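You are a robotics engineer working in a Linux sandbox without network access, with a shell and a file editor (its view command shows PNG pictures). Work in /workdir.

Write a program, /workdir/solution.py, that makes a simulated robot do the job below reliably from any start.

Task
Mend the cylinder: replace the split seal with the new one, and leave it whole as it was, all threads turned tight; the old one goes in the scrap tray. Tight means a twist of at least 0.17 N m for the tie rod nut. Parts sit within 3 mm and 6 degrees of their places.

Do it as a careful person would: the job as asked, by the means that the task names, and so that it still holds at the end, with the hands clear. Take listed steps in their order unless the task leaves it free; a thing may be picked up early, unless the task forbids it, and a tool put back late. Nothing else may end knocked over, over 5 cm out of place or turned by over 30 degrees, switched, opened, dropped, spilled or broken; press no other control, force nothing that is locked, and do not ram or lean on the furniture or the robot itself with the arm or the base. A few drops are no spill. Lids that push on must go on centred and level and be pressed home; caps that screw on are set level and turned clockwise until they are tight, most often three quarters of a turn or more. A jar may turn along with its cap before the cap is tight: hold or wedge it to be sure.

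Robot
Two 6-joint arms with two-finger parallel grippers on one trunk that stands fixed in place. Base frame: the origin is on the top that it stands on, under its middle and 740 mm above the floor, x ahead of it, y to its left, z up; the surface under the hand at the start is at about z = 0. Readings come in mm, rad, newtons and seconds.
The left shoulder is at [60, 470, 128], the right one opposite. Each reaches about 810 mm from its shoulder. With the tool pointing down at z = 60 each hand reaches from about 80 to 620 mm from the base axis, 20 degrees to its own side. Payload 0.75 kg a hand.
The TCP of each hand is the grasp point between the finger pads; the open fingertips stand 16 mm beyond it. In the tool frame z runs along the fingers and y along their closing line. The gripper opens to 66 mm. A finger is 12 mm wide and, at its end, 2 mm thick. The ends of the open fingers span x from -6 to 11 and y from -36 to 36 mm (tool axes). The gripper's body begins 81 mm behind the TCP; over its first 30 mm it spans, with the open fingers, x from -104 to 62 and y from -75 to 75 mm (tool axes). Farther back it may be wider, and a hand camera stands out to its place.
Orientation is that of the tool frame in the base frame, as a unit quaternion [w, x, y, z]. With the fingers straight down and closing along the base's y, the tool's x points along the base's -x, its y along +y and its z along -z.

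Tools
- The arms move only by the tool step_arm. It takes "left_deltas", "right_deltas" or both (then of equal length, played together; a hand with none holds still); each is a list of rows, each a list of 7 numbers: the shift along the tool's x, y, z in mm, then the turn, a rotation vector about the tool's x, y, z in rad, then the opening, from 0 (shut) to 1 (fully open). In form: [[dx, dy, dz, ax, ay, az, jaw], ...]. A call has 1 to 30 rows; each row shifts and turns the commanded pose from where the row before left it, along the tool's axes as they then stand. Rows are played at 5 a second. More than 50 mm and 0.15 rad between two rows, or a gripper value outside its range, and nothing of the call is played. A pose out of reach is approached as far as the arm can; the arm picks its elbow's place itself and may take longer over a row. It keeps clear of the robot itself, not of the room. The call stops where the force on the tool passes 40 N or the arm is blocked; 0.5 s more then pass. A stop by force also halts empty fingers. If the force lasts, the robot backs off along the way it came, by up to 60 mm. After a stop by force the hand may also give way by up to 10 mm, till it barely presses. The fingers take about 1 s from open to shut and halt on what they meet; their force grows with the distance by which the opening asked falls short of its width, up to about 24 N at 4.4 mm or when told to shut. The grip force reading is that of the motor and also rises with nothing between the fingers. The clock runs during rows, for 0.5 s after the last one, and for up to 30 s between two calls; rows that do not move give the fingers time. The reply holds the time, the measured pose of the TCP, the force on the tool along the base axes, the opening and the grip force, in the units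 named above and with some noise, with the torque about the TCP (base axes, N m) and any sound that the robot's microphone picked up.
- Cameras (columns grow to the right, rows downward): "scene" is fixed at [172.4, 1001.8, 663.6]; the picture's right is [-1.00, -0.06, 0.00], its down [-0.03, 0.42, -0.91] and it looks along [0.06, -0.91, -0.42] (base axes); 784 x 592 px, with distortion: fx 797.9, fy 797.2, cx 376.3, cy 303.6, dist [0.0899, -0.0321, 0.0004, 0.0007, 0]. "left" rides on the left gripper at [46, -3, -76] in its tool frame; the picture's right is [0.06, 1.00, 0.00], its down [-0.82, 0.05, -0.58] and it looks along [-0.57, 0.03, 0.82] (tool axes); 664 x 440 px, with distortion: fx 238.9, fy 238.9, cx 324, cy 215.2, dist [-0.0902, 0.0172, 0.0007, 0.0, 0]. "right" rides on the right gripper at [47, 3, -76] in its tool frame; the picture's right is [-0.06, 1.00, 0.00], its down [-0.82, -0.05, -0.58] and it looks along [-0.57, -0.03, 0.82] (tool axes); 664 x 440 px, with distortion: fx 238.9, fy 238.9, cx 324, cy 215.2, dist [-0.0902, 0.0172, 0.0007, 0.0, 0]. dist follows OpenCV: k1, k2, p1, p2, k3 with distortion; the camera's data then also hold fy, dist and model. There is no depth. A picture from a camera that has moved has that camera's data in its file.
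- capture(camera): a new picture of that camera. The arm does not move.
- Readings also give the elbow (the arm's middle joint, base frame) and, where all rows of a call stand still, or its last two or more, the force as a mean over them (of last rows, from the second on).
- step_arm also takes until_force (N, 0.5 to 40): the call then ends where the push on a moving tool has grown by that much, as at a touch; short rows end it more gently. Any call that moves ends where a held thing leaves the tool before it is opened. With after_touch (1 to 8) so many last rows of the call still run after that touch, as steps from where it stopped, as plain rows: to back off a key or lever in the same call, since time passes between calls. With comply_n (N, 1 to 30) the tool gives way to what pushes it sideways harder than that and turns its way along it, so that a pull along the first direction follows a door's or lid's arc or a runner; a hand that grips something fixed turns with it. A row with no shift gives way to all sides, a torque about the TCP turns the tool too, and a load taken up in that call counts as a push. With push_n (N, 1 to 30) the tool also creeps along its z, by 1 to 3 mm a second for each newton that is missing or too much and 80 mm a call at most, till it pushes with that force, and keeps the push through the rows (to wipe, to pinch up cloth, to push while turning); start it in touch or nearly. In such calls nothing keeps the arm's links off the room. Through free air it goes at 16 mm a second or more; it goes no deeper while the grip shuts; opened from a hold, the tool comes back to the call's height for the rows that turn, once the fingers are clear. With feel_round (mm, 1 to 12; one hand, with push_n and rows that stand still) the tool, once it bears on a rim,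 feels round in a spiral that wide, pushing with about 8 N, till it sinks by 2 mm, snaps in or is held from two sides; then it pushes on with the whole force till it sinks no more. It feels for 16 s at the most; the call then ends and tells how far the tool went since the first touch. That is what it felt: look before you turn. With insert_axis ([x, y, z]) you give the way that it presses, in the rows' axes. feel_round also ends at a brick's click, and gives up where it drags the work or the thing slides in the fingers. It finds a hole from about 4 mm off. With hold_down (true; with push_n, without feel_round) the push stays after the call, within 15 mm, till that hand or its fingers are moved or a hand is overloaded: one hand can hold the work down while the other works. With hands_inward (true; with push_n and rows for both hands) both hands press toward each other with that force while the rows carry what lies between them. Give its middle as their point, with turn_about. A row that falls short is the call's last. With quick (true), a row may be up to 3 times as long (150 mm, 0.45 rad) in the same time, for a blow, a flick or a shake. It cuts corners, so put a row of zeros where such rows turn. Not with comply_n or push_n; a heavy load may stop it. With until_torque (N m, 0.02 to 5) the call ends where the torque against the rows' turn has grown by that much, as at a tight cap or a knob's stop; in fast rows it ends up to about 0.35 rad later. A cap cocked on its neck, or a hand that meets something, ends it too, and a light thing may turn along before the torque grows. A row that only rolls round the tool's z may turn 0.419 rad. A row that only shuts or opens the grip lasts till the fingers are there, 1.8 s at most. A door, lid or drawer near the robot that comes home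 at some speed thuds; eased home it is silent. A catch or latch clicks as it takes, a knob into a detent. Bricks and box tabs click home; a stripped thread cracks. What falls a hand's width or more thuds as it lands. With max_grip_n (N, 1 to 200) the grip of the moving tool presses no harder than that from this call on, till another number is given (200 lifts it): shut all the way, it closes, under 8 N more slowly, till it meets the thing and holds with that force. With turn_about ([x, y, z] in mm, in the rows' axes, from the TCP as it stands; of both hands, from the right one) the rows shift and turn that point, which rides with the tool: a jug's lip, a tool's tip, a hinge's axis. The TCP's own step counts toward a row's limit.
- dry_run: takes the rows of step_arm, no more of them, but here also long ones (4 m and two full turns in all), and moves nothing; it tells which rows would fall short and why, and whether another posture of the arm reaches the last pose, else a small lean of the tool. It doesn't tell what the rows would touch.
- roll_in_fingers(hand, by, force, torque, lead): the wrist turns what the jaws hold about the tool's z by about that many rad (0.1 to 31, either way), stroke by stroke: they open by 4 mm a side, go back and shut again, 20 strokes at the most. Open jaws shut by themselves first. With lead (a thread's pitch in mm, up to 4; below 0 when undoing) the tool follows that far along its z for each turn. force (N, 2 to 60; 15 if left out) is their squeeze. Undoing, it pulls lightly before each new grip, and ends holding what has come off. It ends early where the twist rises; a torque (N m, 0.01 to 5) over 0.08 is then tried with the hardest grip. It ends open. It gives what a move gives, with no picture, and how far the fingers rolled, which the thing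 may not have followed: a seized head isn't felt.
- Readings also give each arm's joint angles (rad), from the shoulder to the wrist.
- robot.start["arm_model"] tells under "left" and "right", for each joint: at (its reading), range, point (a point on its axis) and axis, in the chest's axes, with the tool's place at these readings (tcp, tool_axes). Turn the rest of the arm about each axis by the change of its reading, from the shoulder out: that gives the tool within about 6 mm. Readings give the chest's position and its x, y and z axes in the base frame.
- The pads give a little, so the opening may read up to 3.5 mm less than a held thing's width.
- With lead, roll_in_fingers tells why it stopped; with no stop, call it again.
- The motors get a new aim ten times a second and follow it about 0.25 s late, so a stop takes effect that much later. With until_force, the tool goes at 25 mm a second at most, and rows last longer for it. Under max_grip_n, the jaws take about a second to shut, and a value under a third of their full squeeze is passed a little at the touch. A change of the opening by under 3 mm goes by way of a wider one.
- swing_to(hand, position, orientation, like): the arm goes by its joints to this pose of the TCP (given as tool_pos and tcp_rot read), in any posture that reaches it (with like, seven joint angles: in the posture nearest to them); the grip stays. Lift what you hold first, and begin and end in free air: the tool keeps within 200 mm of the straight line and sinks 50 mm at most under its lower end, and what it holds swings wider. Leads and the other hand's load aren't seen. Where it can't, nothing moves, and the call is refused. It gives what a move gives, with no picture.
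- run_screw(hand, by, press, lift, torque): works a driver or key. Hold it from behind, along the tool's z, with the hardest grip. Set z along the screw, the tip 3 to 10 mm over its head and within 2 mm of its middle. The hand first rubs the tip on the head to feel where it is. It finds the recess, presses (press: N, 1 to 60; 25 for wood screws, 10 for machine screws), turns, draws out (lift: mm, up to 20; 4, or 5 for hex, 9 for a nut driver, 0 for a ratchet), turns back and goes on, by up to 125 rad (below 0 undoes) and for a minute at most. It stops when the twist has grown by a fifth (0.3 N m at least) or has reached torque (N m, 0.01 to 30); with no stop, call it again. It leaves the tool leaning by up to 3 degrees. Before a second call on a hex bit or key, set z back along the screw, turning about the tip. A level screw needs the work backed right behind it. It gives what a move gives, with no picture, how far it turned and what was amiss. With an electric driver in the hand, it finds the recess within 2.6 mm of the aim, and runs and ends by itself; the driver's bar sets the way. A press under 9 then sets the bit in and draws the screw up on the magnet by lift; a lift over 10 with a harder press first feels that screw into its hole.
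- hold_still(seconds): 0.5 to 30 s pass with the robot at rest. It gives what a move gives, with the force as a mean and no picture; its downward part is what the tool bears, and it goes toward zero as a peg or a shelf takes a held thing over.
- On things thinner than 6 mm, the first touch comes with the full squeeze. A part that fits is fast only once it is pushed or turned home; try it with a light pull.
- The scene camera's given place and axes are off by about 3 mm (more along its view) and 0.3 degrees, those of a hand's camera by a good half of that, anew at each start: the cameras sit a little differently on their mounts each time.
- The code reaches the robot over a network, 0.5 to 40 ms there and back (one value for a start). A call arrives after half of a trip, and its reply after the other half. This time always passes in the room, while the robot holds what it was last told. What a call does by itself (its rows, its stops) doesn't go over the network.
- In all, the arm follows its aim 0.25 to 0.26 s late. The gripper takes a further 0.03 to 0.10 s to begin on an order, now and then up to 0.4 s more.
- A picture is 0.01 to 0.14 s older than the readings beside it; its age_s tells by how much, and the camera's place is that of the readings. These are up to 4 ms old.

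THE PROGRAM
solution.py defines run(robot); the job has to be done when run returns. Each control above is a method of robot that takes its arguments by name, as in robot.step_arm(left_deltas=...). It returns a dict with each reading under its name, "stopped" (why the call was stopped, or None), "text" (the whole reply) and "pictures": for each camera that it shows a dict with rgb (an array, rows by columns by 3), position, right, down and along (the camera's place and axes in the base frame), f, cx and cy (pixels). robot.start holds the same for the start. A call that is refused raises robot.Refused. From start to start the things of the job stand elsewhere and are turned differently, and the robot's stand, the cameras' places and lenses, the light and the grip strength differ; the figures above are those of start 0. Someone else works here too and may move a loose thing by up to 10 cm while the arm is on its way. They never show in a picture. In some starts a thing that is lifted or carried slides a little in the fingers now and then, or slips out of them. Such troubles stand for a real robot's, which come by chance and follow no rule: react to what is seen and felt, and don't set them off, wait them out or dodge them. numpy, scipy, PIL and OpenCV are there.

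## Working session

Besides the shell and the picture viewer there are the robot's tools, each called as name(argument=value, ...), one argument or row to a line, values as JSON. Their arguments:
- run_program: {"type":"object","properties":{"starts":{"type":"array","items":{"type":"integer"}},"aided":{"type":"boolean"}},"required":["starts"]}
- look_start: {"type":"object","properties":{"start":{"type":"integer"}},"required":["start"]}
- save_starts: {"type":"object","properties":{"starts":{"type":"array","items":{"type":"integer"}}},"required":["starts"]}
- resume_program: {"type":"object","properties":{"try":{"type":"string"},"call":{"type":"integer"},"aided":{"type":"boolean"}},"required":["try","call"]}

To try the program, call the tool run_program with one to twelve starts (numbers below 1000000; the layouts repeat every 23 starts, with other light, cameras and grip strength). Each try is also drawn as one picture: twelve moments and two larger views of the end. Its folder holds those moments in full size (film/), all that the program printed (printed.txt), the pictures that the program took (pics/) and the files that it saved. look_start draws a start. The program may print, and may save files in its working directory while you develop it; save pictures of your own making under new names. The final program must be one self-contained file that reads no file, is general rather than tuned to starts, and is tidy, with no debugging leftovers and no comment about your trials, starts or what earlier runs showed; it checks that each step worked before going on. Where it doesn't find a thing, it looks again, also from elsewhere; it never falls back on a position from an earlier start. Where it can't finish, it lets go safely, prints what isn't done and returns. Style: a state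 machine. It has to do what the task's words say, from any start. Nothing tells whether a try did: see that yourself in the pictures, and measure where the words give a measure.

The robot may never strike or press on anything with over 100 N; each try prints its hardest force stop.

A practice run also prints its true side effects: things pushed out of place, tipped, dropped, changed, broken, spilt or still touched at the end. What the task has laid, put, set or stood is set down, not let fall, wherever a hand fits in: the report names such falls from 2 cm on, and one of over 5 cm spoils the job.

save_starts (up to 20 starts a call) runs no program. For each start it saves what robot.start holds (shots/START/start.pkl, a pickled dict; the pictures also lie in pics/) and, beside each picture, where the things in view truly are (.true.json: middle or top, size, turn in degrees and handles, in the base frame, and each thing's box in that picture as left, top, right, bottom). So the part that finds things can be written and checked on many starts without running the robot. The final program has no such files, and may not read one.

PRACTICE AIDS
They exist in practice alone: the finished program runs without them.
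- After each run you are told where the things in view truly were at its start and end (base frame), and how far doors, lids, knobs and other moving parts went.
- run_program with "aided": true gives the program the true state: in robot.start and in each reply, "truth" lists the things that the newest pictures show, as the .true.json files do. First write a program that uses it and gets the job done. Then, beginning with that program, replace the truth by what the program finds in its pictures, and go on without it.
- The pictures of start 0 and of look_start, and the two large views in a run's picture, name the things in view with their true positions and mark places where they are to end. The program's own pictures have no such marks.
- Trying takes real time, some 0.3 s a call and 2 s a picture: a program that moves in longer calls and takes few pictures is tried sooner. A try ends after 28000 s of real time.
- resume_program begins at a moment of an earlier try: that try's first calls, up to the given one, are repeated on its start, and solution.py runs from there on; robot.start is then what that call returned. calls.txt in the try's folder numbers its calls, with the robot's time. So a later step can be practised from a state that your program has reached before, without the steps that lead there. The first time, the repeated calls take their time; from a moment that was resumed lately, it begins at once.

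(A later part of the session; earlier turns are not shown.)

```bash
cd /workdir; ls; wc -l src/*.py; cat src/a_geometry.py src/b_vision.py src/c_models.py
```

```text
dev
pics
runs
shots
solution.py
src
start0
tools
v
   86 src/a_geometry.py
  321 src/b_vision.py
   61 src/c_models.py
  319 src/d_arm.py
   96 src/e_bench.py
   96 src/f_search.py
  321 src/g_cell.py
  176 src/h_plan.py
  413 src/i_job.py
 1889 total
"""Mends a tie rod cylinder: takes it apart, scraps the split seal, fits the new one and tightens the nuts."""

from dataclasses import dataclass
from enum import Enum, auto

import cv2
import numpy as np

# --------------------------------------------------------------------------------------
# Rigid motions: 4 x 4 matrices, millimetres and radians
# --------------------------------------------------------------------------------------

X, Y, Z = np.eye(3)


def rot(vector):
    return cv2.Rodrigues(np.asarray(vector, float))[0]


def rot_log(R):
    axis = np.array([R[2, 1] - R[1, 2], R[0, 2] - R[2, 0], R[1, 0] - R[0, 1]]) / 2
    sine, cosine = np.linalg.norm(axis), (np.trace(R) - 1) / 2
    if cosine < -0.99:
        return cv2.Rodrigues(np.ascontiguousarray(R))[0].ravel()
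    return axis * (np.arctan2(sine, cosine) / sine if sine > 1e-12 else 1.0)


def pose(position=(0, 0, 0), R=None):
    T = np.eye(4)
    T[:3, 3] = position
    if R is not None:
        T[:3, :3] = R
    return T


def inv(T):
    return pose(-T[:3, :3].T @ T[:3, 3], T[:3, :3].T)


def apply(T, points):
    return np.asarray(points, float) @ T[:3, :3].T + T[:3, 3]


def nudged(T, step):
    """T shifted by step[:3] and turned about its own origin by step[3:], in the parent's axes."""
    return pose(T[:3, 3] + step[:3], rot(step[3:]) @ T[:3, :3])


def difference(goal, T):
    """The step for which nudged(T, step) is goal."""
    return np.r_[goal[:3, 3] - T[:3, 3], rot_log(goal[:3, :3] @ T[:3, :3].T)]


def nearest_rotation(M):
    U, _, V = np.linalg.svd(M)
    return U @ np.diag([1, 1, np.linalg.det(U @ V)]) @ V


def unit(v):
    return v / np.maximum(np.linalg.norm(v, axis=-1, keepdims=True), 1e-12)


def raised(T, height):
    return pose(Z * height) @ T


def yaw_of(T):
    """How far T is turned about the vertical, judged by its y axis."""
    return float(np.arctan2(-T[0, 1], T[1, 1]))


def lean_of(T):
    return float(np.arccos(np.clip(T[2, 2], -1, 1)))


def upright(T, z=0.0):
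    return pose([*T[:2, 3], z], rot(Z * yaw_of(T)))


def apart(A, B):
    """The level distance between two poses."""
    return float(np.linalg.norm(A[:2, 3] - B[:2, 3]))


def wrapped(angle):
    return (angle + np.pi) % (2 * np.pi) - np.pi
# --------------------------------------------------------------------------------------
# Pictures, and solids whose outlines are fitted to them
# --------------------------------------------------------------------------------------

DARK, BLUE, YELLOW, ANY = range(4)      # how a solid differs from what lies beyond its edge


class View:
    """A picture with its lens, the camera's reported pose and its colour gradients."""

    def __init__(self, picture):
        self.rgb = np.asarray(picture["rgb"])
        self.height, self.width = self.rgb.shape[:2]
        self.focal = np.array([picture["f"], picture.get("fy", picture["f"])], float)
        self.centre = np.array([picture["cx"], picture["cy"]], float)
        self.dist = np.asarray(picture.get("dist", np.zeros(5)), float)
        axes = np.column_stack([picture["right"], picture["down"], picture["along"]])
        self.reported = pose(picture["position"], nearest_rotation(axes))
        self.camera = self.reported
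        self.hidden = np.zeros((self.height, self.width), np.uint8)
        smooth = cv2.GaussianBlur(self.rgb.astype(np.float32), (0, 0), 0.7)
        red, green, blue = cv2.split(smooth)
        self.grey = (red + green + blue) / 3
        level = cv2.GaussianBlur(self.grey, (0, 0), 4) + 25
        layers = cv2.merge([self.grey, blue - red, green - (red + blue) / 2])
        self.slopes = [cv2.Sobel(layers, cv2.CV_32F, *d, scale=1 / 8) / level[..., None]
                       for d in ((1, 0), (0, 1))]

    def pixels(self, points):
        """Pixels of points given in the camera's frame."""
        flat = points[..., :2] / np.maximum(points[..., 2:], 1e-3)
        x, y = flat[..., 0], flat[..., 1]
        k1, k2, p1, p2, k3 = self.dist
        rr = np.minimum(x * x + y * y, 9)
        radial = 1 + rr * (k1 + rr * (k2 + rr * k3))
        bent = np.stack([x * radial + 2 * p1 * x * y + p2 * (rr + 2 * x * x),
                         y * radial + p1 * (rr + 2 * y * y) + 2 * p2 * x * y], -1)
        return bent * self.focal + self.centre

    def project(self, points):
        return self.pixels(apply(inv(self.camera), points))

    def rays(self, pixels):
        matrix = np.array([[self.focal[0], 0, self.centre[0]], [0, self.focal[1], self.centre[1]], [0, 0, 1]])
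        flat = cv2.undistortPointsIter(np.asarray(pixels, float).reshape(-1, 1, 2), matrix, self.dist,
                                       None, None, (cv2.TERM_CRITERIA_COUNT, 20, 0)).reshape(-1, 2)
        return unit(np.c_[flat, np.ones(len(flat))]) @ self.camera[:3, :3].T

    def on_level(self, pixels, z):
        """Where the rays through these pixels meet the level plane at height z."""
        rays, eye = self.rays(pixels), self.camera[:3, 3]
        return eye + rays * ((z - eye[2]) / np.minimum(rays[:, 2], -1e-3))[:, None]

    def shows(self, pixels, border=3):
        u, v = np.round(pixels).astype(int).T
        inside = (u >= border) & (v >= border) & (u < self.width - border) & (v < self.height - border)
        return inside & (self.hidden[v.clip(0, self.height - 1), u.clip(0, self.width - 1)] == 0)

    def edge_strength(self, pixels, normals, kinds):
        """How well the picture at pixels[i, j] shows an edge of kinds[i] that faces along normals[i]."""
        grid = np.ascontiguousarray(pixels, np.float32)
        du, dv = (cv2.remap(s, grid, None, cv2.INTER_LINEAR) for s in self.slopes)
        across = du * normals[:, 0, None, None] + dv * normals[:, 1, None, None]
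        along = dv * normals[:, 0, None, None] - du * normals[:, 1, None, None]
        kinds = kinds[:, None]

        def by_kind(slope):
            return np.select([kinds == DARK, kinds == BLUE, kinds == YELLOW],
                             [slope[..., 0], -slope[..., 1], slope[..., 1]], np.linalg.norm(slope, axis=-1))
        return np.maximum(by_kind(across) - 0.7 * abs(by_kind(along)), 0)


def edge_points(points, tangents, outward, kind):
    """Rows of: point, tangent, a direction that leads off the solid, kind."""
    points = np.asarray(points, float).reshape(-1, 3)
    rows = np.empty((len(points), 10))
    rows[:, :3], rows[:, 3:6], rows[:, 6:9], rows[:, 9] = points, tangents, outward, kind
    return rows


def line_points(a, b, spacing, outward, kind):
    a, b = np.asarray(a, float), np.asarray(b, float)
    count = max(1, int(np.linalg.norm(b - a) / spacing))
    return edge_points(a + np.outer((np.arange(count) + 0.5) / count, b - a), unit(b - a), outward, kind)


def slab(eye, ways, normal, offset, enter, leave):
    """Narrows the stretches (enter, leave) of the rays eye + t ways to the side normal . x <= offset."""
    rate = ways @ normal
    t = (offset - eye @ normal) / np.where(abs(rate) < 1e-9, 1e-9, rate)
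    return np.where(rate < 0, np.maximum(enter, t), enter), np.where(rate >= 0, np.minimum(leave, t), leave)


class Round:
    """An upright cylinder, perhaps bored. edges: t(op rim), b(ottom rim), s(ides), c(reases), h(ole)."""

    def __init__(self, radius, low, high, kind=ANY, edges="tbs", at=(0, 0), bore=0):
        self.radius, self.low, self.high, self.kind, self.edges = radius, low, high, kind, edges
        self.at, self.bore = np.array([*at, 0.0]), bore

    def outline(self, eye, spacing):
        eye = eye - self.at
        rows = [np.empty((0, 10))]
        count = int(np.clip(2 * np.pi * self.radius / spacing, 12, 90))
        angles = np.arange(count) * 2 * np.pi / count
        radial = np.c_[np.cos(angles), np.sin(angles), np.zeros(count)]
        around = np.cross(Z, radial)
        facing = radial @ eye > self.radius
        for letter, z, up in (("t", self.high, 1), ("b", self.low, -1)):
            if letter in self.edges:
                cap_seen = up * (eye[2] - z) > 0
                ring = edge_points(radial * self.radius + z * Z, around, radial + up * Z, self.kind)
                rows.append(ring[facing != cap_seen])
                if "c" in self.edges and cap_seen:
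                    ring[:, 9] = ANY
                    rows.append(ring[facing])
        if "h" in self.edges and eye[2] > self.high:
            rows.append(edge_points(radial * self.bore + self.high * Z, around, -radial, ANY))
        reach = np.hypot(*eye[:2])
        if "s" in self.edges and reach > self.radius:
            for sign in (-1, 1):
                side = rot(Z * sign * np.arccos(self.radius / reach)) @ np.array([*eye[:2] / reach, 0])
                foot = side * self.radius
                rows.append(line_points(foot + self.low * Z, foot + self.high * Z, spacing, side, self.kind))
        rows = np.vstack(rows)
        rows[:, :3] += self.at
        return rows

    def crossing(self, eye, ways):
        eye = eye - self.at
        a, b = np.maximum((ways[:, :2] ** 2).sum(1), 1e-12), ways[:, :2] @ eye[:2]

        def within(radius):
            root = np.sqrt(np.maximum(b * b - a * (eye[:2] @ eye[:2] - radius ** 2), 0))
            return (-b - root) / a, (-b + root) / a
        enter, leave = within(self.radius)
        enter, leave = slab(eye, ways, Z, self.high, enter, leave)
        enter, leave = slab(eye, ways, -Z, -self.low, enter, leave)
        if self.bore:
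            first, last = within(self.bore)
            enter = np.where((first <= enter) & (enter < last), last, enter)
        return enter, leave


class Prism:
    """An upright prism over a convex polygon (anticlockwise). edges as for Round."""

    def __init__(self, corners, low, high, kind=ANY, edges="tbs"):
        self.corners = np.c_[np.asarray(corners, float), np.zeros(len(corners))]
        self.low, self.high, self.kind, self.edges = low, high, kind, edges
        self.normals = unit(np.cross(np.roll(self.corners, -1, 0) - self.corners, Z))

    def outline(self, eye, spacing):
        rows = [np.empty((0, 10))]
        facing = ((eye - self.corners) * self.normals).sum(1) > 0
        for i, (a, b) in enumerate(zip(self.corners, np.roll(self.corners, -1, 0))):
            for letter, z, up in (("t", self.high, 1), ("b", self.low, -1)):
                cap_seen = up * (eye[2] - z) > 0
                crease = facing[i] and cap_seen
                if letter in self.edges and (facing[i] != cap_seen or crease and "c" in self.edges):
                    rows.append(line_points(a + z * Z, b + z * Z, spacing, self.normals[i] + up * Z,
                                            ANY if crease else self.kind))
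            if "s" in self.edges and facing[i] != facing[i - 1]:
                rows.append(line_points(a + self.low * Z, a + self.high * Z, spacing,
                                        self.normals[i] + self.normals[i - 1], self.kind))
        return np.vstack(rows)

    def crossing(self, eye, ways):
        span = slab(eye, ways, Z, self.high, np.full(len(ways), -1e9), np.full(len(ways), 1e9))
        span = slab(eye, ways, -Z, -self.low, *span)
        for corner, normal in zip(self.corners, self.normals):
            span = slab(eye, ways, normal, corner @ normal, *span)
        return span


class Placed:
    """A solid that stands at a pose within a larger body."""

    def __init__(self, solid, T):
        self.solid, self.T, self.back = solid, T, inv(T)

    def outline(self, eye, spacing):
        rows, R = self.solid.outline(apply(self.back, eye), spacing), self.T[:3, :3]
        return np.c_[apply(self.T, rows[:, :3]), rows[:, 3:6] @ R.T, rows[:, 6:9] @ R.T, rows[:, 9]]

    def crossing(self, eye, ways):
        return self.solid.crossing(apply(self.back, eye), ways @ self.T[:3, :3])


def placed(solids, T):
    return [Placed(solid, T) for solid in solids]


def covered(eye, points, bodies):
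    """Which points lie behind one of the bodies, each a pair of solids and pose."""
    hidden = np.zeros(len(points), bool)
    lengths = np.linalg.norm(points - eye, axis=1)
    for solids, T in bodies:
        local_eye, ways = apply(inv(T), eye), unit(points - eye) @ T[:3, :3]
        for solid in solids:
            enter, leave = solid.crossing(local_eye, ways)
            hidden |= np.minimum(leave, lengths) - np.maximum(enter, 0) > 0.6
    return hidden


def visible_edges(view, solids, T, others):
    """The edge points of a body that the view shows, as rows in the frame of its pose T."""
    eye = view.camera[:3, 3]
    local_eye = apply(inv(T), eye)
    spacing = np.linalg.norm(local_eye) * 3.0 / view.focal[0]
    rows = np.vstack([solid.outline(local_eye, spacing) for solid in solids])
    points = apply(T, rows[:, :3])
    in_camera = apply(inv(view.camera), points)
    keep = (in_camera[:, 2] > 15) & view.shows(view.pixels(in_camera))
    rows, points = rows[keep], points[keep]
    return rows[~covered(eye, points, [(solids, T), *others])]


def edge_pixels(view, rows, T):
    """Pixels of edge points, and the edges' outward normals in the picture."""
    to_camera = inv(view.camera) @ T
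    here, ahead, outside = (view.pixels(apply(to_camera, rows[:, :3] + offset))
                            for offset in (0, 0.2 * rows[:, 3:6], 0.2 * rows[:, 6:9]))
    normals = unit(ahead - here)[:, ::-1] * [1, -1]
    return here, normals * np.where(((outside - here) * normals).sum(1) < 0, -1, 1)[:, None]


def saturate(strength):
    return strength / (strength + 0.05)


def best_shift(view, rows, T, reach):
    """The shift in the picture that lays the edges best on the picture's, and its score."""
    rows = rows[::max(1, len(rows) // 250)]
    here, normals = edge_pixels(view, rows, T)
    steps = np.arange(-reach, reach + 0.1, 1.5)
    shifts = np.stack(np.meshgrid(steps, steps), -1).reshape(-1, 2)
    scores = saturate(view.edge_strength(here[:, None] + shifts, normals, rows[:, 9])).mean(0)
    scores *= 1 - 0.15 * (shifts ** 2).sum(1) / reach ** 2
    return shifts[scores.argmax()], scores.max()


def match_edges(view, rows, T, reach):
    """For each edge point: its pixel, its normal, the distance to the picture's edge and a weight."""
    here, normals = edge_pixels(view, rows, T)
    offsets = np.arange(-reach - 0.5, reach + 0.6, 0.5)
    line = here[:, None] + normals[:, None] * offsets[:, None]
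    sideways = normals[:, None, ::-1] * [1, -1]
    profile = sum(view.edge_strength(line + k * sideways, normals, rows[:, 9]) for k in (-1, 0, 1)) / 3
    middle = profile[:, 1:-1]
    peaks = (middle >= profile[:, :-2]) & (middle > profile[:, 2:])
    merit = peaks * np.sqrt(middle) * np.exp(-0.8 * (offsets[1:-1] / reach) ** 2)
    index, best = np.arange(len(rows)), merit.argmax(1) + 1
    before, peak, after = (profile[index, best + k] for k in (-1, 0, 1))
    distance = offsets[best] + 0.25 * ((before - after) / np.minimum(before - 2 * peak + after, -1e-9)).clip(-1, 1)
    return here, normals, distance, (merit.max(1) > 0) * saturate(peak) ** 2


def pixel_jacobian(view, rows, T, here):
    """How the points' pixels move with a nudge of T."""
    to_camera = inv(view.camera)
    sizes = np.array([0.1] * 3 + [0.001] * 3)
    return np.stack([(view.pixels(apply(to_camera @ nudged(T, step), rows[:, :3])) - here) / size
                     for step, size in zip(np.diag(sizes), sizes)], -1)


class Fit:
    """The pose of a body as its outline in one or more views tells it.

    guess and spread (three lengths and three angles, or their covariance) say what is known before;
    the search reaches as many pixels from the guess. support is the share of the outline that the pictures confirm."""

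    def __init__(self, views, solids, guess, spread, others=(), search=0, start=None):
        self.views, self.solids, self.others = views, solids, others
        spread = np.asarray(spread, float)
        self.guess, self.prior = guess, np.linalg.inv(spread if spread.ndim == 2 else np.diag(spread ** 2))
        self.pose = guess if start is None else start
        self.support, self.count, self.information = 0.0, 0, self.prior
        if search:
            self.shift(search)
        for reach in (5, 4, 3, 2, 2):
            self.refine(reach)

    def advance(self, J, residuals, weights):
        information = (J.T * weights) @ J + self.prior
        pull = J.T @ (weights * residuals) + self.prior @ difference(self.guess, self.pose)
        return np.linalg.solve(information, pull), information

    def shift(self, reach):
        view = self.views[-1]
        rows = visible_edges(view, self.solids, self.pose, self.others)
        if len(rows) >= 8:
            shift, _ = best_shift(view, rows, self.pose, reach)
            J = pixel_jacobian(view, rows, self.pose, edge_pixels(view, rows, self.pose)[0]).reshape(-1, 6)
            step, _ = self.advance(J, np.tile(shift, len(rows)), np.full(len(J), 4 / len(rows)))
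            self.pose = nudged(self.pose, step)

    def refine(self, reach):
        parts = []
        for view in self.views:
            rows = visible_edges(view, self.solids, self.pose, self.others)
            if len(rows):
                here, normals, distance, weight = match_edges(view, rows, self.pose, reach)
                J = (pixel_jacobian(view, rows, self.pose, here) * normals[..., None]).sum(1)
                parts.append(np.c_[J, distance, weight])
        if not parts:
            self.support, self.count = 0.0, 0
            return
        parts = np.vstack(parts)
        J, distance, weight = parts[:, :6], parts[:, 6], parts[:, 7]
        step = np.zeros(6)
        for scale in np.linspace(0.5, 0.25, 5) * reach:
            trust = weight / (1 + ((distance - J @ step) / scale) ** 2) ** 1.5
            step, self.information = self.advance(J, distance, trust)
        self.pose = nudged(self.pose, step)
        self.count = len(parts)
        self.support = float(np.mean((abs(distance - J @ step) < 1.0) & (weight > 0.06)))

    @property
    def doubt(self):
        return np.sqrt(np.diag(np.linalg.inv(self.information)))
# --------------------------------------------------------------------------------------
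# The shapes of the fingers and of the parts
# --------------------------------------------------------------------------------------

# One finger in the tool's frame, y counted outward from the opening: ridge, tip and back edge.
RIDGE, TIP_OUTER, TIP_NEAR, TIP_FAR, BACK = np.array(
    [[18.8, 22.5, -35], [8.4, 1.25, 15.9], [8.1, 0.1, 15.9], [-1.35, -0.05, 15.4], [-22.85, 5.8, -45]])


class Fingers:
    """Both fingers at a given opening, as a solid that Fit can use."""

    def __init__(self, opening):
        self.sides = [(np.array([1, sign, 1]), sign * opening / 2 * Y) for sign in (-1, 1)]

    def outline(self, eye, spacing):
        lines = ((RIDGE, TIP_OUTER, X + Y + Z), (TIP_NEAR, TIP_FAR, Z - Y), (TIP_FAR, BACK, -X - Y))
        return np.vstack([line_points(a * flip + offset, b * flip + offset, spacing, out * flip, DARK)[1:-1]
                          for flip, offset in self.sides for a, b, out in lines])

    def crossing(self, eye, ways):
        return np.zeros(len(ways)), np.zeros(len(ways))

    def hide(self, view, tool):
        """Marks the part of the view that the fingers cover."""
        shoulder = 0.75 * RIDGE + 0.25 * TIP_OUTER
        corners = np.array([shoulder + 90 * Y, shoulder, TIP_OUTER, TIP_NEAR, TIP_FAR, BACK,
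                            BACK + [-7, 2, -20], BACK + [-7, 130, -20]])
        border = np.linspace(corners, np.roll(corners, -1, 0), 8, endpoint=False, axis=1).reshape(-1, 3)
        view.hidden[:] = 0
        for flip, offset in self.sides:
            polygon = view.project(apply(tool, border * flip + offset))
            cv2.fillPoly(view.hidden, [np.round(polygon).astype(np.int32)], 1)
        view.hidden = cv2.dilate(view.hidden, np.ones((5, 5), np.uint8))


def box(half_x, half_y, chamfer=0.0, at=(0, 0)):
    """Corners of a rectangle, anticlockwise, perhaps with its corners cut off."""
    a, b, c = half_x, half_y, chamfer
    half = [(a, c - b), (a, b - c), (a - c, b), (c - a, b)] if chamfer else [(a, -b), (a, b)]
    return np.array(half + [(-x, -y) for x, y in half]) + at


TIE_RODS = np.array([(28, 28), (-28, 28), (-28, -28), (28, -28)], float)

# The fixed base, in its own frame: z = 0 is the bench, the axis of the cylinder is x = y = 0.
BASE = ([Prism(box(59.5, 79.4), 0, 10.2, BLUE), Prism(box(38.2, 38.2, 5.4), 10, 34, ANY, "tsc")]
        + [Round(5, 10, 12.5, YELLOW, at=(48 * i, 68 * j)) for i in (-1, 1) for j in (-1, 1)]
        + [Prism(box(24.1, 7.7, at=(0, 45.7 * j)), 10, 27.5, DARK) for j in (-1, 1)]
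        + [Round(3.75, 34, 141.5, ANY, "s", at=corner) for corner in TIE_RODS])

# The loose parts, each with z = 0 at its foot.
ROD_SEAT = 22.0
ROD = [Round(24.35, 12, 28, ANY, "s"), Round(10.5, 28, 43, ANY, ""), Round(8, 43, 136.8, ANY, "st"),
       Round(4.7, 136.8, 151, ANY, "s")]
NEW_SEAL, OLD_SEAL = ([Round(24.05, 0.5, 12.6, kind, bore=13), Round(22.8, 12.6, 14, kind, "th", bore=13)]
                      for kind in (BLUE, YELLOW))
BARREL = [Round(28.2, 0, 79.3, ANY, "tbsch", bore=24.9)]
HEAD = ([Prism(box(38, 38, 5), 4.6, 22.5, ANY, "tbsc"), Round(14.55, 22.5, 39.5, YELLOW, "tbsh", bore=9.2)]
        + [Round(4.8, 22, 22.5, ANY, "h", at=corner, bore=4.75) for corner in TIE_RODS])
NUT = [Round(11, 5, 22, DARK), Round(8, 0, 5, DARK, "bs")]
```

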